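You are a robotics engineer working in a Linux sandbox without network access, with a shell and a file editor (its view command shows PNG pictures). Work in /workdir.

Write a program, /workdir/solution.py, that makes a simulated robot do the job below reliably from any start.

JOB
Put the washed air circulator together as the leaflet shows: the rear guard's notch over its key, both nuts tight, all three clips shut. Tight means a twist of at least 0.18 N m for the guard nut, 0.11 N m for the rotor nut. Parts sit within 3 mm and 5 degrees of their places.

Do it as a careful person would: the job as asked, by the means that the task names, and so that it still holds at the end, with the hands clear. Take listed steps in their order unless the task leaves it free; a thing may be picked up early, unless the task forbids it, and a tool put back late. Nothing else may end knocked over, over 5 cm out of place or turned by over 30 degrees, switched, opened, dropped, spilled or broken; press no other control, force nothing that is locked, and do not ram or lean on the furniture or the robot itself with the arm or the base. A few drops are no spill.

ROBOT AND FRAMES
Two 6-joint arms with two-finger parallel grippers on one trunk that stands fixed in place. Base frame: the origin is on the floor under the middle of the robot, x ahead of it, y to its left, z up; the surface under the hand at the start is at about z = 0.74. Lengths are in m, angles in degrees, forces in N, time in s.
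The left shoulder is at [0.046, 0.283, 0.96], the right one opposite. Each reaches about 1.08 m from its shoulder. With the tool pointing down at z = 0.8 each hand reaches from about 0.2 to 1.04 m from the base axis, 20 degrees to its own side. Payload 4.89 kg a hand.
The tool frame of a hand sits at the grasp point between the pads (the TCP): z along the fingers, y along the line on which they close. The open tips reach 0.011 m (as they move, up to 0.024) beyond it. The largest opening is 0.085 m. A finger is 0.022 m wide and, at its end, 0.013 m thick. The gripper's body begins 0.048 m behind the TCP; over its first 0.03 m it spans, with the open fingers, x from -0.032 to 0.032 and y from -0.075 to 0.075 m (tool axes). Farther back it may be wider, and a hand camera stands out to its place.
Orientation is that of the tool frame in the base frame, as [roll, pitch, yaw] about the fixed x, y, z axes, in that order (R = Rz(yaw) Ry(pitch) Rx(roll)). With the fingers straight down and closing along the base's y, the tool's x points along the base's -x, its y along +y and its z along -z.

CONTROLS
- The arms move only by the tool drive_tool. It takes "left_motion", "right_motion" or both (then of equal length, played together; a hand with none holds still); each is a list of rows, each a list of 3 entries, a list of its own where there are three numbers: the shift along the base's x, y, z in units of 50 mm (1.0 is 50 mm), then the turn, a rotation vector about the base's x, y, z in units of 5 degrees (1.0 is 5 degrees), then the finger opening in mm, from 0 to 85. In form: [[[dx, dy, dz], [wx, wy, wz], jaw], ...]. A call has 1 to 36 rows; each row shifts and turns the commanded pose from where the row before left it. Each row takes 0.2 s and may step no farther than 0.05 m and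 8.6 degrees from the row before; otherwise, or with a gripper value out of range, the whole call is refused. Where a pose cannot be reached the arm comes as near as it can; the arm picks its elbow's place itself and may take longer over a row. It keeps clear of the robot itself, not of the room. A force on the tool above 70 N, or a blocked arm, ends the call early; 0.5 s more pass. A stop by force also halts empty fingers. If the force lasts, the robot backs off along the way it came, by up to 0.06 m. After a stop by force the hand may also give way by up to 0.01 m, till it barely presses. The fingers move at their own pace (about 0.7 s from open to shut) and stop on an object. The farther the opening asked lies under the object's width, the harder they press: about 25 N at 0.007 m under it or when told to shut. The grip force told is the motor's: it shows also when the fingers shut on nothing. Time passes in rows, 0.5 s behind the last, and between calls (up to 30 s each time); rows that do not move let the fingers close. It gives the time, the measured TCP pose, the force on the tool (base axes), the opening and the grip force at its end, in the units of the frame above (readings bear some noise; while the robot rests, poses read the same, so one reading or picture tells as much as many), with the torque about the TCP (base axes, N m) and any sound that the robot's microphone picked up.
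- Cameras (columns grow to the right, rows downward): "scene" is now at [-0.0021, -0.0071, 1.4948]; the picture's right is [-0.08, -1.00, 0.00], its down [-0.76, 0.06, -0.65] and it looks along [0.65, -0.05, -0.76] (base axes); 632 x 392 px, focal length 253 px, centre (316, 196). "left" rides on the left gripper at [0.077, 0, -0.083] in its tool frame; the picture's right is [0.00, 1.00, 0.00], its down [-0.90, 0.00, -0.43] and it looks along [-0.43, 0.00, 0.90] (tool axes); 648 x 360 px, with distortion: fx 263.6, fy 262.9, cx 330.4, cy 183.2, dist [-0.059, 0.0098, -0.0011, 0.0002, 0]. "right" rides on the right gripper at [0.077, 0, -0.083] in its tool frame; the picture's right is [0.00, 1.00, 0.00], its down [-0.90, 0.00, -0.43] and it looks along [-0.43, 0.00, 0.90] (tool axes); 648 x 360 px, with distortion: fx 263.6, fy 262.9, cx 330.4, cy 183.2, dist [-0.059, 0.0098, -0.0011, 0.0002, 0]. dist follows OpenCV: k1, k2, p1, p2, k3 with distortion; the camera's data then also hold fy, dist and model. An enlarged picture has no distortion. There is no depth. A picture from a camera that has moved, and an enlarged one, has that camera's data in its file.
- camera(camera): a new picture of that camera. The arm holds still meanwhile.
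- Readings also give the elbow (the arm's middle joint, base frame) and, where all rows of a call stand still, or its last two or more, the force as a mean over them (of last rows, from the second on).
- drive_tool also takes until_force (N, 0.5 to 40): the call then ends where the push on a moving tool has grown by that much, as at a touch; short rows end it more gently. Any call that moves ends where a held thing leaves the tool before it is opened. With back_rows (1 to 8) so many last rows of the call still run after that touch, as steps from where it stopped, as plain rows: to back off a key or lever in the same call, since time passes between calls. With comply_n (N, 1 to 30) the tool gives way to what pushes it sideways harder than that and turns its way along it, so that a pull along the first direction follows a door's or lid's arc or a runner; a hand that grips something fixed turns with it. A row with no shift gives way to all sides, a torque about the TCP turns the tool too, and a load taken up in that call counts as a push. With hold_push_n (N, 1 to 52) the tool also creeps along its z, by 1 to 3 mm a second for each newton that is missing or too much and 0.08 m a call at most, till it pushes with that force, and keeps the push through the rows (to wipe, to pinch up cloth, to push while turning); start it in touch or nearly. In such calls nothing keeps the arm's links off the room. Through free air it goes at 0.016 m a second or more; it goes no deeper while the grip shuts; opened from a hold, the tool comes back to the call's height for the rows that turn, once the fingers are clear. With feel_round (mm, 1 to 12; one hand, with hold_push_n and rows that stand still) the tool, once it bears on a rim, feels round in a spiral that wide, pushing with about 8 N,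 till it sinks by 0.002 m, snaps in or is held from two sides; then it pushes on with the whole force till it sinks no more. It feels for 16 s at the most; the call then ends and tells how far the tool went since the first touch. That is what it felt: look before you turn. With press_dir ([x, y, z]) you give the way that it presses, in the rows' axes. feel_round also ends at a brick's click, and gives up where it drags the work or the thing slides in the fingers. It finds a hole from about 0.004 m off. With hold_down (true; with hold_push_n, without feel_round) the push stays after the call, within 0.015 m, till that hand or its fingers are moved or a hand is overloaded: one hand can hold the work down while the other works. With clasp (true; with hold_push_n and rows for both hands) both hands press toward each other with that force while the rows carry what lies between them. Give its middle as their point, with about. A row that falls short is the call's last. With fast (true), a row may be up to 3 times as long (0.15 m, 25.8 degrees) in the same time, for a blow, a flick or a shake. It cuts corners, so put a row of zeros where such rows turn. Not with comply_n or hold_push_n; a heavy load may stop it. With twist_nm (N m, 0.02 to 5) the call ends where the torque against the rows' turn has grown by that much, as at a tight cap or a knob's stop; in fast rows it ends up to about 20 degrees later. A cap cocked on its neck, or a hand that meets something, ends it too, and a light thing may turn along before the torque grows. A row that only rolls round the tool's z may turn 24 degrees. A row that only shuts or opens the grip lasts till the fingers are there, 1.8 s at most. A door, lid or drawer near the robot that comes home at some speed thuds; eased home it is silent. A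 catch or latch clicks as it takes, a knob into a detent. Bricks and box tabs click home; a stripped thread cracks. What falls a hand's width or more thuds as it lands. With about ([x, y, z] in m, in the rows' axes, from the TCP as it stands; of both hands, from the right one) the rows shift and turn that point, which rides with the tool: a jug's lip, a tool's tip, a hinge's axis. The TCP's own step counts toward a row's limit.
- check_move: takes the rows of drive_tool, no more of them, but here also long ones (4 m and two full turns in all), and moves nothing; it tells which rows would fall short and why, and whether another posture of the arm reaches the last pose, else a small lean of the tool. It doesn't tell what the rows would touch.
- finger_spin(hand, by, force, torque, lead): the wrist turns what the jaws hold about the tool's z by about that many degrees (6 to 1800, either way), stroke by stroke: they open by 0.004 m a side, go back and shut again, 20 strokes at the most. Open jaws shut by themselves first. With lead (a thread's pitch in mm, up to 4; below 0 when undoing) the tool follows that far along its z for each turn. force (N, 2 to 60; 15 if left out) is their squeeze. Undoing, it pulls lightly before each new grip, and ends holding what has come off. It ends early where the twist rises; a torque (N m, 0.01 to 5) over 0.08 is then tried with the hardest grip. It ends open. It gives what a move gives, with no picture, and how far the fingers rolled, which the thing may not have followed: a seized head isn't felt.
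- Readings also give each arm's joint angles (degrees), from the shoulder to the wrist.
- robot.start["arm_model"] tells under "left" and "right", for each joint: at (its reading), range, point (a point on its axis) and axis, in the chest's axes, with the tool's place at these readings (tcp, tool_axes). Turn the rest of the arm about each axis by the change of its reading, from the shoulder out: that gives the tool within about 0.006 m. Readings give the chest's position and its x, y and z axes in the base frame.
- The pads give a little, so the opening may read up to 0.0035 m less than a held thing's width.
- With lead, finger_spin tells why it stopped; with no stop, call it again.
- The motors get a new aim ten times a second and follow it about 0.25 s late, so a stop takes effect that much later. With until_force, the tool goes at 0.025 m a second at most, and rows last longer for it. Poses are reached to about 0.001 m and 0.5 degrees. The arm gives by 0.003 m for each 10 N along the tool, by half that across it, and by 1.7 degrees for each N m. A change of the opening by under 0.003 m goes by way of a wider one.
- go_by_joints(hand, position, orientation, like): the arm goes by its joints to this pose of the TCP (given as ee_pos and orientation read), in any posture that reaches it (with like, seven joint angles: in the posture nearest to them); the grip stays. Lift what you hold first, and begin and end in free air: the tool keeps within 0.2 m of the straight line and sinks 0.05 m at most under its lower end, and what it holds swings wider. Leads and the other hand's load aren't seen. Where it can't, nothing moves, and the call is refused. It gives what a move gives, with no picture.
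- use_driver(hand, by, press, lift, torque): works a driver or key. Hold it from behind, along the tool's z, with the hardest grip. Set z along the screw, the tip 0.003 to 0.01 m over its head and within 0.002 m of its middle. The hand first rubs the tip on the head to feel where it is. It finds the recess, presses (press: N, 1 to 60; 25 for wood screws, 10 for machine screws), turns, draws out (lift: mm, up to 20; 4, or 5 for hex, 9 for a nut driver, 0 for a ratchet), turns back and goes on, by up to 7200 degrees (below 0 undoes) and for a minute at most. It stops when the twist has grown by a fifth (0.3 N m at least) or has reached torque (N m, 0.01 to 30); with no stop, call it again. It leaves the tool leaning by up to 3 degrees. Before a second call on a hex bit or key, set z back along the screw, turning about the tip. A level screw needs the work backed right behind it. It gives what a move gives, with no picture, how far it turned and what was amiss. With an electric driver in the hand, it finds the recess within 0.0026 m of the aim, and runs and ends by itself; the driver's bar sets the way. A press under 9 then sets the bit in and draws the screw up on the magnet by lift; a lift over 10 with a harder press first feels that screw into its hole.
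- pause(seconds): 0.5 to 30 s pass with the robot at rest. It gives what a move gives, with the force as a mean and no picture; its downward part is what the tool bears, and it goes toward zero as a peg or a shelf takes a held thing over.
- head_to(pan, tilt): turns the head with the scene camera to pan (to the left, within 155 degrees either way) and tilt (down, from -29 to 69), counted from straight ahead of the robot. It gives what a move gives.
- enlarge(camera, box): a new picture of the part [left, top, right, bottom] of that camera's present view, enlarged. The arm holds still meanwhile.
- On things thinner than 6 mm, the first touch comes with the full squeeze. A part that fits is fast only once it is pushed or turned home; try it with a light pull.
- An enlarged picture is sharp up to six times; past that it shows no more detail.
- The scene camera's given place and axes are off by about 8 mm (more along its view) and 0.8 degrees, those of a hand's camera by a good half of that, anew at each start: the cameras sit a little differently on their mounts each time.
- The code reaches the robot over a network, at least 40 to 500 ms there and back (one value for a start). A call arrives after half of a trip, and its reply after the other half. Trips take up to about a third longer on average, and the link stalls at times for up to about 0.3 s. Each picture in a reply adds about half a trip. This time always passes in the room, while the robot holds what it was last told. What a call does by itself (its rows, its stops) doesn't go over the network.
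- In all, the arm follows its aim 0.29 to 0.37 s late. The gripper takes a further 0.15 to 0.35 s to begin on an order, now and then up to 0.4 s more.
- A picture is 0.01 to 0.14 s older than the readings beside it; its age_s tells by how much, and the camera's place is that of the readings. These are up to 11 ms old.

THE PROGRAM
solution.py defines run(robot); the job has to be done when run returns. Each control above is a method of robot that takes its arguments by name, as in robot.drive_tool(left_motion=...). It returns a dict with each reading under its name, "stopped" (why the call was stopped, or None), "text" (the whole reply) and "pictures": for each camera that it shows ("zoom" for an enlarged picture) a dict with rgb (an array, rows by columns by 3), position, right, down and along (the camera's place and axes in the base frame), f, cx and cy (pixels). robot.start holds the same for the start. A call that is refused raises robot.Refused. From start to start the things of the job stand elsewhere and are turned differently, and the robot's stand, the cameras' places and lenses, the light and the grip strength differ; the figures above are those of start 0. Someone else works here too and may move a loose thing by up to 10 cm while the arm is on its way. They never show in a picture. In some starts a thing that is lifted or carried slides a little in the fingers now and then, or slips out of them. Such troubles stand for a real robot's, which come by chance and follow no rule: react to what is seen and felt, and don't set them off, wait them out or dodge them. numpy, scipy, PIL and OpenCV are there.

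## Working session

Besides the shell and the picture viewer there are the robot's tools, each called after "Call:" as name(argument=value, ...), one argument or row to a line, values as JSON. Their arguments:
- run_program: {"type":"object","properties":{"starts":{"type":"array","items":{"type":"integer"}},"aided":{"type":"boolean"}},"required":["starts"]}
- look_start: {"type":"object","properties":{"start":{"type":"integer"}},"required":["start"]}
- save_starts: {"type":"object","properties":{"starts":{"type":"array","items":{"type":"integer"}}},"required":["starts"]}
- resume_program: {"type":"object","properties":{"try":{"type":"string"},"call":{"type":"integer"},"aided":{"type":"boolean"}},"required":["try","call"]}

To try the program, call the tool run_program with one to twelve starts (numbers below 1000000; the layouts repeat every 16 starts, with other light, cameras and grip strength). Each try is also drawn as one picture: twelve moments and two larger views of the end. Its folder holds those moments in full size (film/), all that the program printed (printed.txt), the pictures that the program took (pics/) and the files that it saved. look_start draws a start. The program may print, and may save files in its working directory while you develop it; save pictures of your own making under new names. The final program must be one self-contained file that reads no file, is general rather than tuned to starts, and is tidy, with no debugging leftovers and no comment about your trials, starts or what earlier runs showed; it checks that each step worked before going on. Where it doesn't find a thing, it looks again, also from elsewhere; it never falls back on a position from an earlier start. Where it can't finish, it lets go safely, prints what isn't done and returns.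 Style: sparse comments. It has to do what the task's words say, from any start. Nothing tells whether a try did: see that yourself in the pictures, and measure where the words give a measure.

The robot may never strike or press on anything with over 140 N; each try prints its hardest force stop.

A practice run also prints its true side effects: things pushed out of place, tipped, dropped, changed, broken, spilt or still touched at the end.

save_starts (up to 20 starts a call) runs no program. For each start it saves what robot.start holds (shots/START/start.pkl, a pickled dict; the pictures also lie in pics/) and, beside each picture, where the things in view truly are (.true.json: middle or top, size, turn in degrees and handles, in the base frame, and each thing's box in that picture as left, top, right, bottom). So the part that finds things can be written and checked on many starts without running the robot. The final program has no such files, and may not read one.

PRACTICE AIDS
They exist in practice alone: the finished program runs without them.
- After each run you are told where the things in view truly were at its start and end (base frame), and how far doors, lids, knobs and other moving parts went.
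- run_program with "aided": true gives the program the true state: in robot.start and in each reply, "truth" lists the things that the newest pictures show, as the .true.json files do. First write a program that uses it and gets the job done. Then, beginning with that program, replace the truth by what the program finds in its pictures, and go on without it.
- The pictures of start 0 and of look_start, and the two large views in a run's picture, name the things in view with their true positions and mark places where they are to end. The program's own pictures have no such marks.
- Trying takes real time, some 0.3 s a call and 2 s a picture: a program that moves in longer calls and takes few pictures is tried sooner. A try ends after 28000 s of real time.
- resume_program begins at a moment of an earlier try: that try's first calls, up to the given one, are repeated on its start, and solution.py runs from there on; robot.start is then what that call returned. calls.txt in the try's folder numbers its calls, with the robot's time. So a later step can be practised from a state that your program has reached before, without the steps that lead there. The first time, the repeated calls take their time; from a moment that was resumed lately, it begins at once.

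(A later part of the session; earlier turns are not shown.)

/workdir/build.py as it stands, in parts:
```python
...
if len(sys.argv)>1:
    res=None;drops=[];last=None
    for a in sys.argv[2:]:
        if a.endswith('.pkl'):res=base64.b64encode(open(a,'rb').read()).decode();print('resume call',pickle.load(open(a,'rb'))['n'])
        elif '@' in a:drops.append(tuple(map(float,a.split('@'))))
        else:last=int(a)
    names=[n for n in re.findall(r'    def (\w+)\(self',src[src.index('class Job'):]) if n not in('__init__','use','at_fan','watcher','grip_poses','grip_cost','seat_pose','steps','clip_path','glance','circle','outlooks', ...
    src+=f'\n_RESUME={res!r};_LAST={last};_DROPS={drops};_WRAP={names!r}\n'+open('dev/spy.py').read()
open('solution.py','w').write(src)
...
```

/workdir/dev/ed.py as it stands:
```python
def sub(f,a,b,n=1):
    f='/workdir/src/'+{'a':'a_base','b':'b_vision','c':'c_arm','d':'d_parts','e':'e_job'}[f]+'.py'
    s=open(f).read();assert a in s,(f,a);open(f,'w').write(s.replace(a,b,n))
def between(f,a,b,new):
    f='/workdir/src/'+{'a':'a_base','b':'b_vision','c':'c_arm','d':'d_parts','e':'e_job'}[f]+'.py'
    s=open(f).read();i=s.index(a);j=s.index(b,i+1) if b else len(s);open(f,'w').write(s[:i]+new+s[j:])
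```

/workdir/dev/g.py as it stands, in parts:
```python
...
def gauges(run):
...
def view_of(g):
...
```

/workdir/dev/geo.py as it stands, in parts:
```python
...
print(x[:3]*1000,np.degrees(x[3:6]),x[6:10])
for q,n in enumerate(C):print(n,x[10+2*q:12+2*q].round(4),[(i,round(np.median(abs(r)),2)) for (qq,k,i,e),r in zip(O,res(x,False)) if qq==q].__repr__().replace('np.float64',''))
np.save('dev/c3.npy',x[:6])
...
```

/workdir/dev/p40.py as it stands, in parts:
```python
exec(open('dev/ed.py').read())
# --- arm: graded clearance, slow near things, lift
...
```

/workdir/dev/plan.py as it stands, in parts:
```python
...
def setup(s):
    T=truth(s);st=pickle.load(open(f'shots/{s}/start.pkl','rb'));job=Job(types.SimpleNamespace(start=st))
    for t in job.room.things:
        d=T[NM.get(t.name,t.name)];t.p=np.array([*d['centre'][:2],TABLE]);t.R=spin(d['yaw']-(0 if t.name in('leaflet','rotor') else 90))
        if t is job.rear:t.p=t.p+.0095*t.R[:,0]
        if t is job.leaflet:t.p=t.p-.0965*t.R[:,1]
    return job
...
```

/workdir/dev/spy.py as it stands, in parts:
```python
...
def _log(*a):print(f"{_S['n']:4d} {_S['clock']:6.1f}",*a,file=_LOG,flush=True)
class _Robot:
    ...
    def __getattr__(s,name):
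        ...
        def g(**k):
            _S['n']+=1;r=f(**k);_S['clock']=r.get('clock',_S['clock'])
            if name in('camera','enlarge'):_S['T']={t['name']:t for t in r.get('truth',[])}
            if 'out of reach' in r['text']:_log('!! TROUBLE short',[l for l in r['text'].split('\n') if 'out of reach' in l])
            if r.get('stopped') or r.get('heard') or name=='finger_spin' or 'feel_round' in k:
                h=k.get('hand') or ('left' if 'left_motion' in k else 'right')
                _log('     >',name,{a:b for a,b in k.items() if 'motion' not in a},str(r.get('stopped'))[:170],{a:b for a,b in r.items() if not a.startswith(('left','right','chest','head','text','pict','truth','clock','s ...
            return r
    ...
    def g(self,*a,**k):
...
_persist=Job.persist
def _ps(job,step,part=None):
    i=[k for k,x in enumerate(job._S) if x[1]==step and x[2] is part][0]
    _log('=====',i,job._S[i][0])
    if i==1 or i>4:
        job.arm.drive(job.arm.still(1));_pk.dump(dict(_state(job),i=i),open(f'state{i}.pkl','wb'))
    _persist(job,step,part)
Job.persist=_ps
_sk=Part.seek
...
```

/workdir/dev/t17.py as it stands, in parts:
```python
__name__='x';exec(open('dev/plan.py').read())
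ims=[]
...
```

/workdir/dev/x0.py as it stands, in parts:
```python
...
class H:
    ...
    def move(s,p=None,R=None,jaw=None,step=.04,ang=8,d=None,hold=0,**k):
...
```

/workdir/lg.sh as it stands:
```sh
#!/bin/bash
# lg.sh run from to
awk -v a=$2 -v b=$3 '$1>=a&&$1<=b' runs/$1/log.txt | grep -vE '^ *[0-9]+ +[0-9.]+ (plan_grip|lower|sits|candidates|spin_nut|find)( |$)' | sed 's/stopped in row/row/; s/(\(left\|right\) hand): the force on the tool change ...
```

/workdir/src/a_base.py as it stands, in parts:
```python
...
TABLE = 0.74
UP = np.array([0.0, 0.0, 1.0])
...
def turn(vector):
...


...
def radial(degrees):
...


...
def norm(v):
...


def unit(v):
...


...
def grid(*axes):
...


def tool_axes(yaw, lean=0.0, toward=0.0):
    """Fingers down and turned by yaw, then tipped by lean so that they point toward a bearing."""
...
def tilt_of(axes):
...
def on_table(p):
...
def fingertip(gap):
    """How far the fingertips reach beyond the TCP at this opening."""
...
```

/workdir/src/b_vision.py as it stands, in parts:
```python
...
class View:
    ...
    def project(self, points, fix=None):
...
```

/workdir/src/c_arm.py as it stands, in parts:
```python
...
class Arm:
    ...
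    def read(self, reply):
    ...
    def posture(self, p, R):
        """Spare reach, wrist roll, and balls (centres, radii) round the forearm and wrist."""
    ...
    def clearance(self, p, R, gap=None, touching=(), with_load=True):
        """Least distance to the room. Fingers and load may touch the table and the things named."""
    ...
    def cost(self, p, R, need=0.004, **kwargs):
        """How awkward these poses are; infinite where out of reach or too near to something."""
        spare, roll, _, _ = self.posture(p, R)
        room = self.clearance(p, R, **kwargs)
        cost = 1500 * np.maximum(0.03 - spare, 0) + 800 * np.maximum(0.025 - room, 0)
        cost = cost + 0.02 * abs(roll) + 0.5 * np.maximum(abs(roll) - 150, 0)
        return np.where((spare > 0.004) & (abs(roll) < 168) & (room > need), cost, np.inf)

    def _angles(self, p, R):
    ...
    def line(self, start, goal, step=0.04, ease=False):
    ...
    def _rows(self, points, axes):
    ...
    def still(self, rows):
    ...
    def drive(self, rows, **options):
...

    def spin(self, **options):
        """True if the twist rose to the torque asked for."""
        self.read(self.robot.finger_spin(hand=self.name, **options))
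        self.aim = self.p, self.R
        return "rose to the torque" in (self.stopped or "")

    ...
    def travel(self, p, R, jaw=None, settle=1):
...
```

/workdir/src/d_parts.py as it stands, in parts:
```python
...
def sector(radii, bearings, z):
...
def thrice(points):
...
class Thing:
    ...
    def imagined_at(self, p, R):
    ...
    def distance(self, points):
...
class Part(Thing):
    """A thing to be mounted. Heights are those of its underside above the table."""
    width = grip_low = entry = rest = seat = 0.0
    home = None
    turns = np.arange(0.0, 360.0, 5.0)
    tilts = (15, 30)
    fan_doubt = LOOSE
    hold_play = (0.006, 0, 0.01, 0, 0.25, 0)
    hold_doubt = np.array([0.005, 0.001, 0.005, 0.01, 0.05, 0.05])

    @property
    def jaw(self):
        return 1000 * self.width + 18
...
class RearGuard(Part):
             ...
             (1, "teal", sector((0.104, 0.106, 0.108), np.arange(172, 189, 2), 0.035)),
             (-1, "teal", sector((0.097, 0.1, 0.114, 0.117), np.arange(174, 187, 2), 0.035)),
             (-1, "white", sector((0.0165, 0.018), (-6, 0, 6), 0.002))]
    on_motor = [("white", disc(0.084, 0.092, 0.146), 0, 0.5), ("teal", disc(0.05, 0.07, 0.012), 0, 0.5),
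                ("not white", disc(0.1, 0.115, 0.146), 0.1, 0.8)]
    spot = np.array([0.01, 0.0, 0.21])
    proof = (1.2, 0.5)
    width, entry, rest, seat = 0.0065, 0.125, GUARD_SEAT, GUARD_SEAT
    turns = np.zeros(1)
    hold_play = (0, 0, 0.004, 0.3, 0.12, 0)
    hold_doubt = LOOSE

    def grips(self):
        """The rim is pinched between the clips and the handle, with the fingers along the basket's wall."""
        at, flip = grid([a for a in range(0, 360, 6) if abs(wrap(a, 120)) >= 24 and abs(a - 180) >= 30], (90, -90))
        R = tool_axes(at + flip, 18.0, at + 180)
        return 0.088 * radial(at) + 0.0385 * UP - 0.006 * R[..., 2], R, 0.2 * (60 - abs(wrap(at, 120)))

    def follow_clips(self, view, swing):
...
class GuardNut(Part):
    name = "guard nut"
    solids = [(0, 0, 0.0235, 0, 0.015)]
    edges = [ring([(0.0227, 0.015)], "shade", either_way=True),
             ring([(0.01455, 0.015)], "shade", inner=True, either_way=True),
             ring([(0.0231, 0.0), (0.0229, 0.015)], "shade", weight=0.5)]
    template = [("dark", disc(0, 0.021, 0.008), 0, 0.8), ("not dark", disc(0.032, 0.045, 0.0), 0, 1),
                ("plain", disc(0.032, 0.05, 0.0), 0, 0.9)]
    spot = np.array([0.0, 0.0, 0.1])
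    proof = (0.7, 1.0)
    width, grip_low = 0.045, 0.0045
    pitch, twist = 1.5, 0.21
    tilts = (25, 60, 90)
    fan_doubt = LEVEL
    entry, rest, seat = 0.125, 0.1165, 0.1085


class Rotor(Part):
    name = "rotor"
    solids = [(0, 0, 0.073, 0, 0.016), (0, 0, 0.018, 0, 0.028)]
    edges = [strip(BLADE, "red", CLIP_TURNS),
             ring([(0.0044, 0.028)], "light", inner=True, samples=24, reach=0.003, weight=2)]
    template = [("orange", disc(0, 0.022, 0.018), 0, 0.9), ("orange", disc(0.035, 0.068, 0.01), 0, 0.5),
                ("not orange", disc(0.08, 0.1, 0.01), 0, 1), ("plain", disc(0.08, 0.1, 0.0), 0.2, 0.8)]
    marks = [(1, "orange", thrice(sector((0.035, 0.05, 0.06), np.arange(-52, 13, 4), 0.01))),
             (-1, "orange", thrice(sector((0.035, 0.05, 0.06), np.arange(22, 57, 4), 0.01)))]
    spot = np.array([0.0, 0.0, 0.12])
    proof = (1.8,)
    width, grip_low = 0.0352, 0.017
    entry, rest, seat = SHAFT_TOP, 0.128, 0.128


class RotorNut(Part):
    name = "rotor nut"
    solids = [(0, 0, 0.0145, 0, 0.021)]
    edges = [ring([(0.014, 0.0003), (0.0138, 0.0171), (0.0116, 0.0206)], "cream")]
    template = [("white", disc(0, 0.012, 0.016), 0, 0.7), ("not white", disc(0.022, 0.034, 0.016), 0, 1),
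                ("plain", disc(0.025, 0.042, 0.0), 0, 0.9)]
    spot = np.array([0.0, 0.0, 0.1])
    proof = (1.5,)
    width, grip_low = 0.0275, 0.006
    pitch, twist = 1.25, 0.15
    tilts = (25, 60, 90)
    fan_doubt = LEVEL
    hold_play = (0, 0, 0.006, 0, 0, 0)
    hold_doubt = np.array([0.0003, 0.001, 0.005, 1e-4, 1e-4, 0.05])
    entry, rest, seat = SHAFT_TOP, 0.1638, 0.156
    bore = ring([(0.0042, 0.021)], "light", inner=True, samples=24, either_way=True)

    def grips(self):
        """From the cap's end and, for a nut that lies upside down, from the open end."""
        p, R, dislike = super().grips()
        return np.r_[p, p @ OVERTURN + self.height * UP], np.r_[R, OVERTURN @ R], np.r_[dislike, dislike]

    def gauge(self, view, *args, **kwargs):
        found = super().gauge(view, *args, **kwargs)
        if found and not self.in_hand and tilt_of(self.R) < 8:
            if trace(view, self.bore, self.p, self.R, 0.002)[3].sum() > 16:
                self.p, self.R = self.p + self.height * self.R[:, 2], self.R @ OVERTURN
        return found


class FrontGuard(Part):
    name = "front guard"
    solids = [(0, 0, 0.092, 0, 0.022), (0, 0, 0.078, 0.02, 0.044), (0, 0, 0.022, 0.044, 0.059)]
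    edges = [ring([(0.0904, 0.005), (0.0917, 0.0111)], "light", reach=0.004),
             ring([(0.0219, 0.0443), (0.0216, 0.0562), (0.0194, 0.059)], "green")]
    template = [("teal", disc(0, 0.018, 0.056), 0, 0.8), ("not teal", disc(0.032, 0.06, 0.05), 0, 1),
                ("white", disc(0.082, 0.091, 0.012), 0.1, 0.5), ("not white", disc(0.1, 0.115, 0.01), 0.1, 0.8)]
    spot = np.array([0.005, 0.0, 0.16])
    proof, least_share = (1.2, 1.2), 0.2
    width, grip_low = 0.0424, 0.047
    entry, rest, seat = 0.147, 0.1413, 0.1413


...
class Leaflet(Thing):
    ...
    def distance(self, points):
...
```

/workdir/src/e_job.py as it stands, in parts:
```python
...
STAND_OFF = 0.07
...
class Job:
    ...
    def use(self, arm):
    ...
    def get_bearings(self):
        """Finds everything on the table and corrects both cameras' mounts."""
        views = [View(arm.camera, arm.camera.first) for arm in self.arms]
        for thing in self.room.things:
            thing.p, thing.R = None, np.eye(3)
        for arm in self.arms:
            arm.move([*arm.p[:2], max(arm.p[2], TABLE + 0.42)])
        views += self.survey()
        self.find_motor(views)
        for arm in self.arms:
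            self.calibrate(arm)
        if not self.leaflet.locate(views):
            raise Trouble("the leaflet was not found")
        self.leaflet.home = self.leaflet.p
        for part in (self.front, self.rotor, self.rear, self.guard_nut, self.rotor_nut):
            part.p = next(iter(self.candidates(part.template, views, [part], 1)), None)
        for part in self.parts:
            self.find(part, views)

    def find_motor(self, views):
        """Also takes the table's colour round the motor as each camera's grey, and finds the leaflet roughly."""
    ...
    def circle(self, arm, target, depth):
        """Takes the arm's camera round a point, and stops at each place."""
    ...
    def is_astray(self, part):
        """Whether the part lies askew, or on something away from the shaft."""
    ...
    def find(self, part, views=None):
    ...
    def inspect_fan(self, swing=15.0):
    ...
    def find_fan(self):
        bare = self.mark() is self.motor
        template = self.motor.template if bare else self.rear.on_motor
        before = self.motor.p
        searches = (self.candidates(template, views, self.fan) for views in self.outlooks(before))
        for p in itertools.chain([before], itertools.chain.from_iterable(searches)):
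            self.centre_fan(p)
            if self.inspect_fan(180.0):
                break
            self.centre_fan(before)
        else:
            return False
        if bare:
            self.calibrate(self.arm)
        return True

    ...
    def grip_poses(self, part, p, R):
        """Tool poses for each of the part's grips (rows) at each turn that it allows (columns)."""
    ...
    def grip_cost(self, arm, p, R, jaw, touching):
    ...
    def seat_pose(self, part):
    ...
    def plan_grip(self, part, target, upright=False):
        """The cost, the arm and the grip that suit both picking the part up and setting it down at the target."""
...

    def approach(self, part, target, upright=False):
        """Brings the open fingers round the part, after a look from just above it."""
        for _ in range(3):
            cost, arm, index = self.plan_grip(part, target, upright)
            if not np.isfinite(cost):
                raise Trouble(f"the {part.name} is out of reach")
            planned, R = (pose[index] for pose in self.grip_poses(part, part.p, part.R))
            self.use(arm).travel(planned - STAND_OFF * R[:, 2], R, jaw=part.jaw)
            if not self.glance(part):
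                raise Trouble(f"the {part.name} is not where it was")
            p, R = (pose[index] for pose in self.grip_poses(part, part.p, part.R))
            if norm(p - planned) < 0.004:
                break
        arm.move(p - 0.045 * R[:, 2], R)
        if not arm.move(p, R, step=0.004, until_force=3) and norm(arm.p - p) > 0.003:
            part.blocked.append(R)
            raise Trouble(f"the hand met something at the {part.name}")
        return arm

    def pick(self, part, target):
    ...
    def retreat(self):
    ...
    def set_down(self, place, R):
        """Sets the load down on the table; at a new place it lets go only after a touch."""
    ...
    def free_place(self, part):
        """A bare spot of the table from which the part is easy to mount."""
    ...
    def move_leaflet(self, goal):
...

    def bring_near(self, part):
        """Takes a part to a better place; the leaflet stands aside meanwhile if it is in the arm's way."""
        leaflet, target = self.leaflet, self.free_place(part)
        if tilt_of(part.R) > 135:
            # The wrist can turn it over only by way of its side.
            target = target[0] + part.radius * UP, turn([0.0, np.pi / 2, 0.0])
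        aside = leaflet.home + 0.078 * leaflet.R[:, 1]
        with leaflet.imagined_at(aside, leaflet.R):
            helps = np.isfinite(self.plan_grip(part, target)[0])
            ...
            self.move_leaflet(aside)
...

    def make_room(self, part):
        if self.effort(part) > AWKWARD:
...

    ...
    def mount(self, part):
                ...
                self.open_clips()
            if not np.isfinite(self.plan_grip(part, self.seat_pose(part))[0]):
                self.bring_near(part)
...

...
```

```bash
cd /workdir && ./lg.sh 044_start117 339 400 200; python3 - <<'E'
import re,glob,numpy as np
# errors of fan gauges across recent runs
E=[]
for f in sorted(glob.glob('runs/03[5-9]*/log.txt')+glob.glob('runs/044*/log.txt')):
    for l in open(f):
        m=re.search(r'gauge (rear guard|motor|front guard)  ?ok \[([^\]]*)\] p \[([^\]]*)\].*err \[([^\]]*)\]',l)
        if m:
            e=np.array(m[4].split(),float);p=np.array(m[3].split(),float)
            if (m[1]=='motor' or p[2]>90) and np.hypot(*e[:2])>2.6:print(f[5:-8],l[:5],m[1],m[2],e)
            if (m[1]=='motor' or p[2]>90):E.append(np.hypot(*e[:2]))
print(len(E),np.percentile(E,[50,90,99]))
E
```

```text
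 339 1032.3 gauge front guard ok [95 90] p [ 978.6 -290.6 -0. ] moved [ 0.6 1.4 -0. ] tilt 0.0 | err [0.6 1.4 0.5] tt 0
 339 1032.3 -> sits False
 339 1032.3 open_clips
 341 1035.3 gauge rear guard ok [100 55 8 4 95 76] p [ 804.7 -255.2 104.4] moved [-0.3 -0.5 -0. ] tilt 0.0 | err [ 1. -0.1 -0.6] tt 0 dyaw 0.5
 351 1057.5 swing 0 6 views 30 true [21.3]
 351 1057.5 swing 120 1 views 70 true [-0.0]
 361 1081.0 swing 120 6 views 0 true [-0.0]
 361 1081.0 -> plan right lean 50 cost 57
 361 1081.0 -> plan right lean 50 cost 57
 363 1088.1 gauge front guard ok [61 76] p [ 978.6 -291.2 -0. ] moved [ 0. -0.6 -0. ] tilt 0.0 | err [0.6 0.8 0.5] tt 0
 366 1094.3 grip 0 gap 42.4
 367 1096.0 lift [ 6.6 0.8 28.7] room 14.9
 368 1096.0 gauge front guard HELD ok [68 64] p [ 986.2 -290.9 28.4] moved [ 0.9 -0.5 -0.3] tilt 0.7 | err [ 0. -0.2 -0.1] tt 0
 368 1096.0 route 4
 371 1112.5 gauge rear guard ok [96 72 0 0 58 50] p [ 809.5 -254.8 104.4] moved [4.8 0.4 0. ] tilt 0.0 | err [ 5.8 0.1 -0.6] tt 0 dyaw -0.5
 373 1117.8 gauge front guard HELD ok [54 63] p [ 810.4 -254.8 195.3] moved [ 0.5 0.6 -3.8] tilt 0.7 | err [ 0.7 0.3 -0.2] tt 1
 376 1122.3 gauge front guard HELD ok [62 61] p [ 809. -255.3 154.4] moved [-0. 0. -0.5] tilt 0.2 | err [ 0.1 -0.4 -0.1] tt 1
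 378 1125.9 > drive_tool {'until_force': 3} row 5 FORCE's line, as far along as the tool got {} z 0.959 gap 0.0421 F [-0.4, 1.0, -0.4]
 379 1143.2 > drive_tool {'hold_push_n': 6, 'feel_round': 3, 'press_dir': [0, 0, -1]} None {'the right tool went since the first touch': [-0.0034, -0.0009, -0.0036]} z 0.9539 gap 0.0421 F [7.9, 3.1, 6
 380 1144.4 > drive_tool {'until_force': 3} row 1 FORCE's line, as far along as the tool got {} z 0.9545 gap 0.0421 F [5.0, 3.2, 1.7]
 380 1144.4 -> lower True
 383 1148.3 gauge front guard ok [ 36 100] p [ 806.6 -254.1 140.4] moved [ 0.6 -0.2 -1. ] tilt 0.4 | err [ 0.7 0. -0.1] tt 0
 383 1148.3 -> sits True
 383 1148.3 ===== 12 clips shut
 386 1152.9 gauge front guard ok [97 88] p [ 806.6 -253.7 140.4] moved [-0. 0.4 0. ] tilt 0.0 | err [ 0.6 0.3 -0.1] tt 0
 396 1173.2 swing 0 6 views 30 true [21.3]
 396 1173.2 swing_clip 30 88
 400 1184.2 grip 14 gap 16.0
035_start57  202  rear guard 100  55  27   2 100 100 [16.8  0.7 -0.5]
035_start57  212  rear guard 100  37  19   4 100 100 [16.9  1.  -0.5]
035_start57  221  rear guard 80 72 11  0 85 92 [17.9  0.6 -0.5]
035_start67  205  rear guard  87  40  20   4 100 100 [15.5  6.  -0.9]
035_start67  215  rear guard  91  38  23   2 100 100 [15.4  5.8 -0.9]
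035_start67  234  rear guard 100  69   7   0  50   0 [15.5  8.4 -0.9]
036_start81  211  rear guard  98  61  34   4  95 100 [18.   1.  -0.7]
036_start81  215  rear guard  98  50  30   6  95 100 [17.8  0.9 -0.7]
036_start81  224  rear guard 73 82  0  0 85 92 [19.5  1.1 -0.7]
036_start83  223  rear guard  93  37  20  10 100 100 [14.5 -9.2 -0.3]
036_start83  233  rear guard  93  34  30   6 100 100 [14.5 -9.2 -0.3]
036_start83  242  rear guard 90 62  6  0 50  8 [14.7 -8.4 -0.3]
036_start83  255  rear guard 80 50  8  4 85 71 [14.7 -9.7 -0.3]
036_start87  242  rear guard 100  55  22   8 100 100 [12.  -9.9 -0.7]
036_start87  246  rear guard 100  54  19   8 100 100 [ 11.9 -10.   -0.7]
036_start87  255  rear guard 73 59 12 11 78 78 [13.1 -9.8 -0.7]
039_start90  321  rear guard 70 60  0  0 28 64 [ 1.7  2.4 -0.8]
044_start117  371  rear guard 96 72  0  0 58 50 [ 5.8  0.1 -0.6]
416 [ 0.94339811  1.84119326 17.62712283]
```

```bash
cd /workdir && cat dev/off.py | head -30; cat > dev/mc.py <<'E'
__name__='x';exec(open('dev/plan.py').read().replace("for t in job.room.things:\n        d=","for t in job.room.things[:-1]:\n        d="))
import sys
from multiprocessing import get_context
def one(s):
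    job=setup(s);rng=np.random.default_rng(s);out=[]
    for part in job.parts:
        p0=part.p;n=bad=0;why=[]
        while n<24:
            p=p0+rng.uniform(.02,.1)*radial(rng.uniform(0,360))
            rim=p+part.radius*0.9*radial(np.arange(0,360,15.))+.008*UP
            if job.room.clearance(np.vstack([rim,p+.008*UP]),0.0,[part],table=False)<.003:continue
            n+=1
            with part.imagined_at(p,part.R):
                tgt=(np.array([.5,0,TABLE]),np.eye(3))
                c=min(job.plan_grip(part,job.seat_pose(part))[0],job.plan_grip(part,tgt)[0])
                if not np.isfinite(c):
                    with job.leaflet.imagined_at(job.leaflet.p+.078*job.leaflet.R[:,1],job.leaflet.R):c=job.plan_grip(part,tgt)[0]
                if not np.isfinite(c):bad+=1;why.append((round(min(norm((p-a.base)[:2]) for a in job.arms),2),round(float(norm(p-job.motor.p)),2),round(float(job.leaflet.distance(p)),2)))
        out.append(f'{part.name[:7]} {bad} {why[:3] if bad else ""}'.replace('np.float64',''))
        part.p,part.R=job.seat_pose(part);job.fan.append(part)
    return f'{s} '+' | '.join(out)
import os
s=int(sys.argv[1]);print(one(s))
E
nproc; export OMP_NUM_THREADS=1; time (seq 0 15 | xargs -P $(nproc) -I{} python3 dev/mc.py {} | sort -n)
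```

```text
"""offline helpers"""
import pickle,sys,glob,os,types,json,functools,time,numpy as np
from PIL import Image
src='\n\n'.join(open(f).read() for f in sorted(glob.glob('/workdir/src/[a-z]_*.py')))
exec(src,globals())
np.set_printoptions(precision=1,suppress=True,linewidth=200)
def load(run,i):
    D=pickle.load(open(f'/workdir/runs/{run}/state{i}.pkl','rb'))
    class Rb: Refused=KeyError
    r=Rb();r.start=dict(pickle.load(open(sorted(glob.glob('/workdir/shots/*/start.pkl'))[0],'rb')),arm_model=D['model'])
    job=Job(r)
    for t,d in zip(job.room.things,D['things']):t.__dict__.update(d)
    job.fan=[job.room.things[i] for i in D['fan']];job.arm=job.arms[D['arm']]
    for a,d,j in zip(job.arms,D['cams'],D['jaws']):a.camera.__dict__.update(d);a.jaw=j
    return job
def draw(v,edges,p,R):
    im=v.rgb.copy()
    for e in edges:
        for u in silhouette(v,e,p,R)[1]:
            if np.isfinite(u).all() and abs(u).max()<5000:cv2.circle(im,tuple(int(round(x)) for x in u),1,(255,0,255),-1)
    return im
def sheet(ims,cols,s=1,name='m'):
    w,h=int(420*s),int(280*s);rows=-(-len(ims)//cols);S=np.zeros((rows*h,cols*w,3),np.uint8)
    for i,im in enumerate(ims):
        k=min(w/im.shape[1],h/im.shape[0]);im=cv2.resize(im,None,fx=k,fy=k,interpolation=cv2.INTER_AREA)[:h,:w]
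        S[i//cols*h:i//cols*h+im.shape[0],i%cols*w:i%cols*w+im.shape[1]]=im
    Image.fromarray(S).save(f'/workdir/pics/{name}.png')
STARTS=[int(os.path.basename(f)[:-4]) for f in glob.glob('/workdir/data/*.pkl') if os.path.basename(f)[:-4].isdigit()]
2
Still running in the background as job /tmp/bash_jobs.1000/27e388d1aa69 (pid 1572).
```

```bash
ps aux | grep mc.py | head; cat /tmp/bash_jobs.1000/27e388d1aa69/stderr | tail -5
```

```text
agent     1580  0.0  0.0   3660  2408 ?        S    16:35   0:00 xargs -P 1 -I{} python3 dev/mc.py {}
agent     1728  0.0  0.0   4320  2676 ?        S    16:52   0:00 grep mc.py
```

```bash
kill -- -$(cat /tmp/bash_jobs.1000/27e388d1aa69/pid); cd /workdir && cat > dev/mc.py <<'E'
__name__='x';exec(open('dev/plan.py').read().replace("for t in job.room.things:\n        d=","for t in job.room.things[:-1]:\n        d="))
import sys
def can(job,part):
    P,R=job.grip_poses(part,part.p,part.R)
    for arm in job.arms:
        ok=arm.posture(P,R)[0]>.004
        p,r=P[ok],R[ok]
        order=np.random.default_rng(0).permutation(len(p))
        for i in range(0,len(p),60):
            k=order[i:i+60]
            if np.isfinite(job.grip_cost(arm,p[k],r[k],part.jaw,[part])).any():return True
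    return False
def one(s):
    job=setup(s);rng=np.random.default_rng(s);out=[]
    for part in job.parts:
        p0=part.p;n=bad=0;why=[]
        while n<20:
            p=p0+rng.uniform(.02,.1)*radial(rng.uniform(0,360))
            rim=p+part.radius*0.9*radial(np.arange(0,360,15.))+.008*UP
            if job.room.clearance(np.vstack([rim,p+.008*UP]),0.0,[part],table=False)<.003:continue
            n+=1
            with part.imagined_at(p,part.R):
                c=can(job,part)
                if not c:
                    with job.leaflet.imagined_at(job.leaflet.p+.078*job.leaflet.R[:,1],job.leaflet.R):c=can(job,part)
                if not c:bad+=1;why.append('(%.2f m%.2f l%.2f)'%(min(norm((p-a.base)[:2]) for a in job.arms),norm(p-job.motor.p),job.leaflet.distance(p)))
        out.append(f'{part.name[:7]} {bad} {"".join(why[:3])}')
        part.p,part.R=job.seat_pose(part);job.fan.append(part)
    return f'{s} '+' | '.join(out)
s=int(sys.argv[1]);print(one(s),flush=True)
E
export OMP_NUM_THREADS=1; time (seq 0 15 | timeout 550 xargs -P 2 -I{} python3 dev/mc.py {} )
```

```text
0 rear gu 0  | guard n 0  | rotor 0  | rotor n 0  | front g 1 (1.07 m0.36 l0.32)
1 rear gu 0  | guard n 0  | rotor 0  | rotor n 0  | front g 0 
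3 rear gu 0  | guard n 0  | rotor 0  | rotor n 0  | front g 0 
2 rear gu 0  | guard n 0  | rotor 0  | rotor n 0  | front g 0 
5 rear gu 0  | guard n 0  | rotor 1 (1.03 m0.30 l0.11) | rotor n 0  | front g 3 (0.93 m0.17 l0.29)(0.93 m0.16 l0.27)(1.04 m0.28 l0.24)
4 rear gu 0  | guard n 0  | rotor 0  | rotor n 4 (0.85 m0.11 l0.18)(0.82 m0.09 l0.20)(0.83 m0.10 l0.19) | front g 0 
7 rear gu 0  | guard n 0  | rotor 0  | rotor n 2 (1.04 m0.28 l0.02)(1.02 m0.27 l0.03) | front g 0 
6 rear gu 0  | guard n 0  | rotor 14 (1.13 m0.42 l0.19)(1.11 m0.33 l0.19)(1.09 m0.36 l0.15) | rotor n 2 (0.85 m0.11 l0.13)(0.87 m0.10 l0.15) | front g 3 (1.08 m0.27 l0.25)(1.08 m0.28 l0.26)(1.08 m0.29 l0.29)
8 rear gu 0  | guard n 0  | rotor 0  | rotor n 6 (0.81 m0.09 l0.13)(0.83 m0.10 l0.11)(0.88 m0.12 l0.09) | front g 0 
10 rear gu 0  | guard n 0  | rotor 8 (1.06 m0.27 l0.07)(1.03 m0.25 l0.07)(1.04 m0.26 l0.08) | rotor n 0  | front g 1 (1.11 m0.39 l0.29)
9 rear gu 0  | guard n 6 (0.85 m0.11 l0.15)(0.85 m0.11 l0.15)(0.85 m0.11 l0.15) | rotor 0  | rotor n 0  | front g 0 
11 rear gu 0  | guard n 0  | rotor 0  | rotor n 0  | front g 0 
12 rear gu 0  | guard n 0  | rotor 0  | rotor n 0  | front g 0 
13 rear gu 0  | guard n 0  | rotor 0  | rotor n 0  | front g 0 
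14 rear gu 0  | guard n 0  | rotor 3 (1.06 m0.34 l0.10)(1.08 m0.32 l0.16)(1.09 m0.34 l0.14) | rotor n 0  | front g 7 (1.12 m0.35 l0.37)(1.07 m0.30 l0.35)(1.08 m0.30 l0.29)
15 rear gu 0  | guard n 6 (0.91 m0.10 l0.13)(0.91 m0.11 l0.12)(0.92 m0.12 l0.12) | rotor 0  | rotor n 1 (0.91 m0.12 l0.12) | front g 0 
real	1m6.473s
user	1m58.991s
sys	0m2.016s
```

```bash
cd /workdir && python3 - <<'E'
exec(open('dev/ed.py').read())
sub('c','''        room = self.clearance(p, R, **kwargs)
        cost = 1500 * np.maximum(0.03 - spare, 0) + 800 * np.maximum(0.025 - room, 0)
        cost = cost + 0.02 * abs(roll) + 0.5 * np.maximum(abs(roll) - 150, 0)
        return np.where((spare > 0.004) & (abs(roll) < 168) & (room > need), cost, np.inf)
''','''        room, within = np.zeros(spare.shape), (spare > 0.004) & (abs(roll) < 168)
        room[within] = self.clearance(p[within], R[within], **kwargs)
        cost = 1500 * np.maximum(0.03 - spare, 0) + 800 * np.maximum(0.025 - room, 0)
        cost = cost + 0.02 * abs(roll) + 0.5 * np.maximum(abs(roll) - 150, 0)
        return np.where(room > need, cost, np.inf)
''')
sub('e','if self.inspect_fan(180.0):','if self.inspect_fan(60.0):')
sub('d','''    home = None
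    turns =''','''    home = first_seen = None
    turns =''')
sub('d','''    width, grip_low = 0.045, 0.0045
''','''    width, grip_low = 0.045, 0.0045
    flats = np.array([[0.0, 0.0, 0.015]])
''')
sub('d','''    width, grip_low = 0.0352, 0.017
''','''    width, grip_low = 0.0352, 0.017
    flats = np.vstack([thrice(sector((0.04, 0.058), (-15,), 0.011)), (0, 0, 0.028)])
''')
sub('d','''    width, grip_low = 0.0275, 0.006
''','''    width, grip_low = 0.0275, 0.006
    flats = np.array([[0.0, 0.0, 0.021]])
''')
sub('d','''    width, grip_low = 0.0424, 0.047
''','''    width, grip_low = 0.0424, 0.047
    flats = sector((0.06,), range(0, 360, 45), 0.042)
''')
sub('d','''    turns = np.zeros(1)
''','''    turns = np.zeros(1)
    flats = sector((0.028,), range(60, 360, 120), 0.004)
''')
sub('e','''        for part in self.parts:
            self.find(part, views)
''','''        for part in self.parts:
            self.find(part, views)
            part.first_seen = part.p
''')
between('e','''    def bring_near(self, part):''','''    def make_room''','''    def slide_back(self, part):
        """Draws a part that no grip reaches toward its first place, under the closed fingertips; False if it can't."""
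        way = unit(part.first_seen - on_table(part.p))
        lengths = np.arange(0.01, min(0.12, norm(part.first_seen - part.p) + 0.02), 0.01)
        centres = part.p + 0.01 * UP + lengths[:, None, None] * way
        length = 0.01 * np.cumprod(self.room.clearance(centres, part.radius, [part], table=False) > 0.003).sum()
        if length < 0.02 or not way.any() or self.is_astray(part):
            return False
        roll, lean, toward = grid(range(0, 360, 45), range(20, 61, 10), range(0, 360, 20))
        flats = (part.flats @ part.R.T)[:, None]
        R = np.tile(tool_axes(toward + roll, lean, toward), (len(flats), 1, 1, 1))
        p = part.p + flats - fingertip(0.0) * R[..., 2] + 0.011 * abs(R[..., 2, :2]).sum(-1)[..., None] * UP
        costs = np.array([sum(self.grip_cost(arm, p + t * length * way, R, 0, [part]) for t in (0, 0.5, 1))
                          for arm in self.arms]) + 8 * abs(R[..., 2, 1]) - 1500 * flats @ way
        if not np.isfinite(costs.min()):
            return False
        side, *index = np.unravel_index(costs.argmin(), costs.shape)
        arm, p, R = self.use(self.arms[side]), p[tuple(index)], R[tuple(index)]
        arm.travel(p - STAND_OFF * R[:, 2], R, jaw=0)
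        arm.move(p + 0.012 * UP, R, step=0.01, until_force=3)
        if not arm.move(p - 0.01 * UP, R, step=0.002, until_force=2):
            arm.slide(length * way)
            part.p = part.p + length * way
        arm.move(arm.p + 0.012 * UP)
        self.retreat()
        self.find(part)
        return True

    def bring_near(self, part):
        """Takes a part to a better place; the leaflet stands aside meanwhile if it is in the arm's way."""
        leaflet, target = self.leaflet, self.free_place(part)
        if tilt_of(part.R) > 135:
            # The wrist can turn it over only by way of its side.
            target = target[0] + part.radius * UP, turn([0.0, np.pi / 2, 0.0])
        aside = leaflet.home + 0.078 * leaflet.R[:, 1]
        for _ in range(3):
            if self.can_take(part, target):
                break
            with leaflet.imagined_at(aside, leaflet.R):
                helps = self.can_take(part, target)
            if helps or not self.slide_back(part) and leaflet.distance(part.p) < 0.25:
                self.move_leaflet(aside)
        self.pick(part, target)
        self.set_down(*target)
        self.find(part)

''')
sub('e','''    def approach(self, part, target, upright=False):''','''    def can_take(self, part, target):
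        return np.isfinite(self.plan_grip(part, target)[0])

    def approach(self, part, target, upright=False):''')
sub('e','''            if not np.isfinite(self.plan_grip(part, self.seat_pose(part))[0]):''','''            if not self.can_take(part, self.seat_pose(part)):''')
sub('c','''    def spin(self, **options):''','''    def slide(self, shift):
        """Moves level while pressing down lightly."""
        rows = self._rows(*self.line(self.aim, (self.aim[0] + shift, self.aim[1]), 0.004))
        self.drive(self.still(2) + rows, hold_push_n=4, press_dir=[0, 0, -1])
        self.aim = self.p, self.R

    def spin(self, **options):''')
E
python3 - <<'E'
s=open('/workdir/dev/spy.py').read()
s=s.replace("        job.fan=[job.room.things[i]","        for t in job.parts:\n            if t.first_seen is None:t.first_seen=t.p\n        job.fan=[job.room.things[i]")
s=s.replace("or 'feel_round' in k:","or 'hold_push_n' in k:")
open('/workdir/dev/spy.py','w').write(s)
b=open('/workdir/build.py').read().replace("'is_astray')","'is_astray','can_take')");open('/workdir/build.py','w').write(b)
E
python3 build.py spy runs/044_start118/state11.pkl
```

```text
resume call 256
```

Call:
resume_program(
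  try="044_start118",
  call=256,
  aided=true,
)

```text
start 118: the program ran to its end; ended at 910 s after 57 calls; force stops 0; side effects: none; picture: runs/045_start118/film.png
truly, at the start (base frame, m): circulator motor middle [0.798, -0.046, 0.824], turned -18.0 degrees; rear wire guard middle [0.55, -0.11, 0.761], turned 99.0 degrees; rotor middle [1.079, 0.137, 0.754], turned -105.0 degrees; front wire guard middle [1.028, -0.118, 0.769], turned -174.0 degrees; guard nut middle [0.665, 0.109, 0.748], turned -53.0 degrees; rotor nut middle [0.814, 0.129, 0.751], turned -154.0 degrees; leaflet middle [0.759, 0.288, 0.873], turned -1.0 degrees; left guard clip middle [0.52, -0.208, 0.777], turned to -0.0 degrees (shut 90.0, open 0.0); right guard clip middle [0.492, -0.024, 0.777], turned to -0.0 degrees (shut 90.0, open 0.0); lower guard clip middle [0.666, -0.092, 0.777], turned to -0.0 degrees (shut 90.0, open 0.0)
truly, at the end (base frame, m): circulator motor middle [0.797, -0.047, 0.824], turned -15.0 degrees; rear wire guard middle [0.799, -0.038, 0.866], turned -15.0 degrees; rotor middle [0.802, -0.049, 0.882], turned -74.0 degrees; front wire guard middle [0.797, -0.048, 0.91], turned 173.0 degrees; guard nut middle [0.797, -0.047, 0.856], turned -25.0 degrees; rotor nut middle [0.825, -0.082, 0.862], turned 148.0 degrees
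truly, parts that move: left guard clip turns from 90 (shut) to 0 (open) degrees: -0 at the start, -0 to 90 on the way, 90 at the end; right guard clip turns from 90 (shut) to 0 (open) degrees: -0 at the start, -0 to 90 on the way, 90 at the end; lower guard clip turns from 90 (shut) to 0 (open) degrees: -0 at the start, -0 to 90 on the way, 90 at the end
The air circulator is assembled.
```

```bash
cd /workdir && python3 - <<'E'
s=open('/workdir/dev/spy.py').read()
s=s.replace("    _persist(job,step,part)\n","""    while _PUSH:
        n,d=_PUSH.pop(0);t=getattr(job,n);home=t.first_seen;t.first_seen=t.p+[*d,0];_log('#### PUSH',n,d)
        try:job.slide_back(t)
        except Trouble:pass
        t.first_seen=home
    _persist(job,step,part)
""")
open('/workdir/dev/spy.py','w').write(s)
b=open('/workdir/build.py').read().replace("res=None;","res=None;push=[];").replace("        elif '@' in a","        elif ':' in a:push.append((a.split(':')[0],eval(a.split(':')[1])))\n        elif '@' in a").replace("_DROPS={drops};","_DROPS={drops};_PUSH={push};");open('/workdir/build.py','w').write(b)
E
python3 build.py spy runs/044_start118/state1.pkl 5 front:.08,.03 rotor:.055,-.02 guard_nut:-.05,-.03 rotor_nut:0.06,0
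```

```text
resume call 52
```

Call:
resume_program(
  try="044_start118",
  call=52,
  aided=true,
)

```text
start 118: the program ran to its end; ended at 396 s after 100 calls; force stops 0; side effects: none; picture: runs/046_start118/film.png
truly, at the start (base frame, m): circulator motor middle [0.798, -0.046, 0.824], turned -18.0 degrees; rear wire guard middle [0.55, -0.11, 0.761], turned 99.0 degrees; rotor middle [1.079, 0.137, 0.754], turned -105.0 degrees; front wire guard middle [1.028, -0.118, 0.769], turned -174.0 degrees; guard nut middle [0.665, 0.109, 0.748], turned -53.0 degrees; rotor nut middle [0.814, 0.129, 0.751], turned -154.0 degrees; leaflet middle [0.759, 0.288, 0.873], turned -1.0 degrees; left guard clip middle [0.52, -0.208, 0.777], turned to -0.0 degrees (shut 90.0, open 0.0); right guard clip middle [0.492, -0.024, 0.777], turned to -0.0 degrees (shut 90.0, open 0.0); lower guard clip middle [0.666, -0.092, 0.777], turned to -0.0 degrees (shut 90.0, open 0.0)
truly, at the end (base frame, m): circulator motor middle [0.798, -0.046, 0.824], turned -18.0 degrees; rear wire guard middle [0.55, -0.11, 0.761], turned 99.0 degrees; rotor middle [0.365, 0.119, 0.754], turned -41.0 degrees; front wire guard middle [1.028, -0.118, 0.769], turned -174.0 degrees; guard nut middle [0.616, 0.072, 0.748], turned -55.0 degrees; rotor nut middle [0.893, 0.128, 0.751], turned -154.0 degrees
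truly, parts that move: left guard clip turns from 90 (shut) to 0 (open) degrees: -0 at the start, -0 to -0 on the way, -0 at the end; right guard clip turns from 90 (shut) to 0 (open) degrees: -0 at the start, -0 to -0 on the way, -0 at the end; lower guard clip turns from 90 (shut) to 0 (open) degrees: -0 at the start, -0 to -0 on the way, -0 at the end
The air circulator is assembled.
```

```bash
cd /workdir && ./lg.sh 046_start118 50 90 260 | head -50
```

```text
 52 0.0 ===== 1 guard nut within reach
 53 133.2 #### PUSH front (0.08, 0.03)
 53 133.2 slide_back front guard
 60 152.7 gauge front guard ok [100 93] p [1028.3 -117.2 0. ] moved [ 0.4 -0. 0. ] tilt 0.0 | err [0.3 0.8 0.5] tt 0
 60 152.7 -> slide_back True
 60 152.7 #### PUSH rotor (0.055, -0.02)
 60 152.7 slide_back rotor
 60 152.7 -> slide_back False
 60 152.7 #### PUSH guard_nut (-0.05, -0.03)
 60 152.7 slide_back guard nut
 64 173.1 > drive_tool {'until_force': 2} row 9 FORCE's line, as far along as the tool got {} z 0.7786 gap 0.0003 F [-0.8, 0.1, -0.5]
 65 178.0 > drive_tool {'hold_push_n': 4, 'press_dir': [0, 0, -1]} None {} z 0.7755 gap 0.0003 F [1.2, 0.1, 5.7]
 69 183.8 gauge guard nut ok [ 90 100 69] p [615.3 72. 0. ] moved [10.4 -1.6 0. ] tilt 0.0 | err [-0.7 -0. -0.5] tt 0
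 69 183.8 -> slide_back True
 69 183.8 #### PUSH rotor_nut (0.06, 0)
 69 183.8 slide_back rotor nut
 72 193.6 > drive_tool {'until_force': 2} row 9 FORCE's line, as far along as the tool got {} z 0.7855 gap 0.0 F [-0.2, 0.3, -0.1]
 73 198.9 > drive_tool {'hold_push_n': 4, 'press_dir': [0, 0, -1]} None {} z 0.7858 gap 0.0 F [-1.2, -0.1, 4.0]
 77 204.3 gauge rotor nut ok [95] p [892.2 128.4 0. ] moved [-1.2 -0.6 0. ] tilt 0.0 | err [-0.8 0.4 -0.5] tt 0
 77 204.3 -> slide_back True
 77 204.3 -> plan left lean 0 cost 9
 77 204.3 move_leaflet
 77 204.3 ===== 2 rotor within reach
 77 204.3 -> plan left lean 0 cost inf
 77 204.3 bring_near rotor
 77 204.3 free_place rotor
 77 204.3 survey
```

```bash
cd /workdir && ls runs/046_start118/pics | head -20; sed -n 52,62p runs/046_start118/calls.txt | cut -c1-200; cat dev/g.py | head -20
```

```text
081_zoom.json
081_zoom.png
092_zoom.json
092_zoom.png
102_zoom.json
102_zoom.png
107_left.json
107_left.png
109_right.json
109_right.png
111_left.json
111_left.png
114_right.json
114_right.png
116_left.json
116_left.png
118_right.json
118_right.png
133_left.json
133_left.png
52 132.0 s drive_tool
53 133.2 s drive_tool
54 138.0 s drive_tool
55 141.5 s drive_tool
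56 144.6 s drive_tool
57 145.8 s drive_tool
58 147.7 s drive_tool
59 152.7 s drive_tool
60 153.1 s enlarge
61 160.4 s drive_tool
62 167.1 s drive_tool
exec(open('dev/off.py').read())
CLS={c.name:c for c in (Motor,RearGuard,GuardNut,Rotor,RotorNut,FrontGuard)}
NM={'motor':'circulator motor','rear guard':'rear wire guard','front guard':'front wire guard'}
def gauges(run):
    f=open(f'runs/{run}/gauges.pkl','rb');G=[]
    while 1:
        try:G.append(pickle.load(f))
        except EOFError:return [dict(g,run=run) for g in G]
import json,functools
@functools.cache
def metas(run):return [(f,json.load(open(f))) for f in sorted(glob.glob(f'runs/{run}/pics/*.json')) if 'true' not in f]
def view_of(g):
    v=View.__new__(View);v.__dict__.update(g['view']);v.camera=types.SimpleNamespace(fix=g['fix'],grey=g['grey'])
    fs=min((norm(np.subtract(j['position'],v.position))+abs(j['cx']-.5-v.centre[0])*1e-3+abs(j['f']-v.focal[0])*1e-3+1e-6*abs(int(os.path.basename(f)[:3])-1.2*g['n']),f[:-4]+'png') for f,j in metas(g['run']))[1:]
    v.rgb=np.array(Image.open(fs[0]).convert('RGB'));v.layers={'open':np.unpackbits(g['open'])[:v.rgb.shape[0]*v.rgb.shape[1]].reshape(v.rgb.shape[:2]).astype(np.float32)}
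    return v
def regauge(g):
    t=CLS[g['name']]();t.p,t.R=g['p0'],g['R0'];v=view_of(g);ok=t.gauge(v,*g['a'],**g['k']);return t,v,ok
def pic(g,t=None,v=None):
    v=v or view_of(g);im=draw(v,CLS[g['name']].edges,*((t.p,t.R) if t else (g['p'],g['R'])))
```

```bash
cd /workdir && cat > dev/t40.py <<'E'
__name__='x';exec(open('dev/g.py').read())
G=gauges('046_start118');g=G[0];v=view_of(g);print(g['name'],v.rgb.shape,v.position-g['p'])
im=cv2.resize(v.rgb,None,fx=2,fy=2,interpolation=cv2.INTER_CUBIC)
for r,z,c in ((.06,.042,(255,0,0)),(.06,.032,(0,255,0)),(.06,.022,(0,0,255))):
    for u in v.project(g['p']+sector((r,),range(0,360,10),z)):cv2.circle(im,tuple(int(2*x) for x in u),2,c,-1)
Image.fromarray(im).save('pics/m.png');print(im.shape)
E
python3 dev/t40.py
```

```text
front guard (359, 648, 3) [-0.1  0.1  0.3]
(718, 1296, 3)
```

View /workdir/pics/m.png

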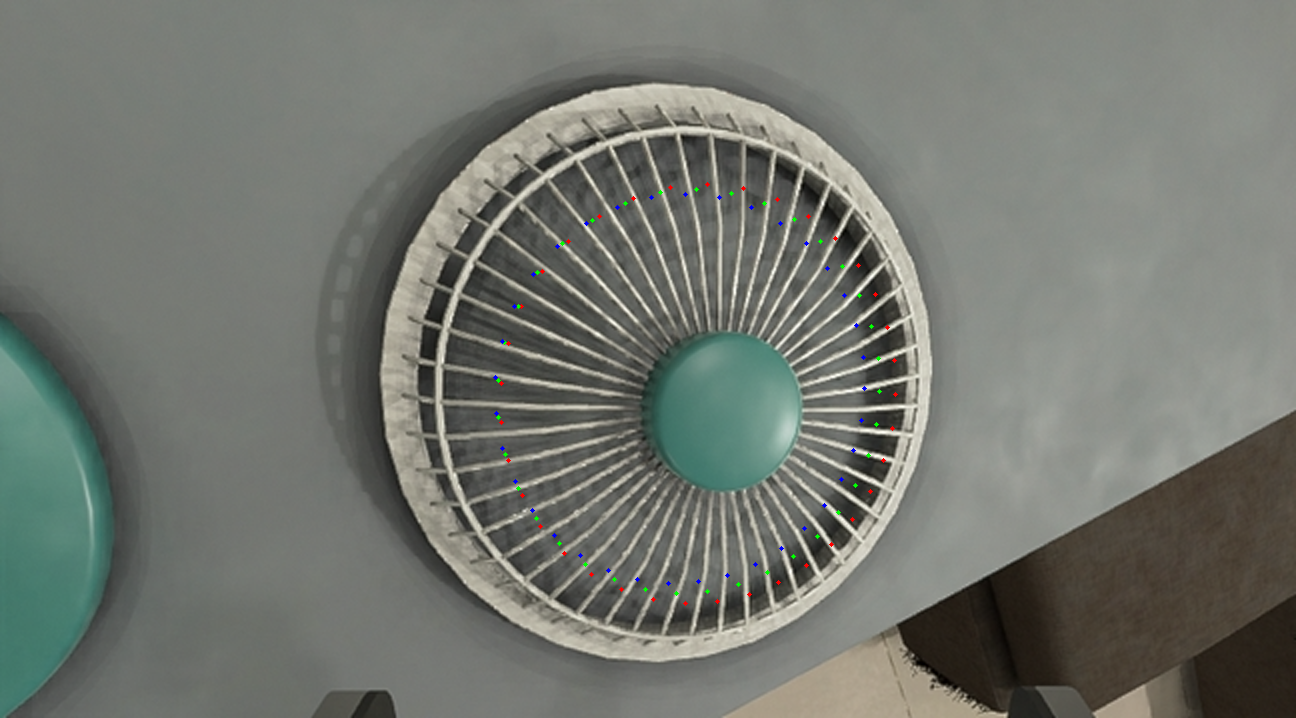

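```bash
cd /workdir && python3 - <<'E'
exec(open('dev/ed.py').read())
sub('d','range(0, 360, 45), 0.042)','range(0, 360, 45), 0.033)')
sub('e','p - 0.01 * UP, R, step=0.002, until_force=2','p - 0.014 * UP, R, step=0.002, until_force=2')
E
python3 build.py spy runs/044_start118/state1.pkl 5 front:.05,.05
```

```text
resume call 52
```

Call:
resume_program(
  try="044_start118",
  call=52,
  aided=true,
)

```text
start 118: the program ran to its end; ended at 418 s after 118 calls; force stops 0; side effects: none; picture: runs/047_start118/film.png
truly, at the start (base frame, m): circulator motor middle [0.798, -0.046, 0.824], turned -18.0 degrees; rear wire guard middle [0.55, -0.11, 0.761], turned 99.0 degrees; rotor middle [1.079, 0.137, 0.754], turned -105.0 degrees; front wire guard middle [1.028, -0.118, 0.769], turned -174.0 degrees; guard nut middle [0.665, 0.109, 0.748], turned -53.0 degrees; rotor nut middle [0.814, 0.129, 0.751], turned -154.0 degrees; leaflet middle [0.759, 0.288, 0.873], turned -1.0 degrees; left guard clip middle [0.52, -0.208, 0.777], turned to -0.0 degrees (shut 90.0, open 0.0); right guard clip middle [0.492, -0.024, 0.777], turned to -0.0 degrees (shut 90.0, open 0.0); lower guard clip middle [0.666, -0.092, 0.777], turned to -0.0 degrees (shut 90.0, open 0.0)
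truly, at the end (base frame, m): circulator motor middle [0.798, -0.046, 0.824], turned -18.0 degrees; rear wire guard middle [0.55, -0.11, 0.761], turned 99.0 degrees; rotor middle [0.365, 0.119, 0.754], turned -46.0 degrees; front wire guard middle [0.321, -0.119, 0.769], turned -98.0 degrees; guard nut middle [0.665, 0.109, 0.748], turned -53.0 degrees; rotor nut middle [0.814, 0.129, 0.751], turned -154.0 degrees
truly, parts that move: left guard clip turns from 90 (shut) to 0 (open) degrees: -0 at the start, -0 to -0 on the way, -0 at the end; right guard clip turns from 90 (shut) to 0 (open) degrees: -0 at the start, -0 to -0 on the way, -0 at the end; lower guard clip turns from 90 (shut) to 0 (open) degrees: -0 at the start, -0 to -0 on the way, -0 at the end
The air circulator is assembled.
```

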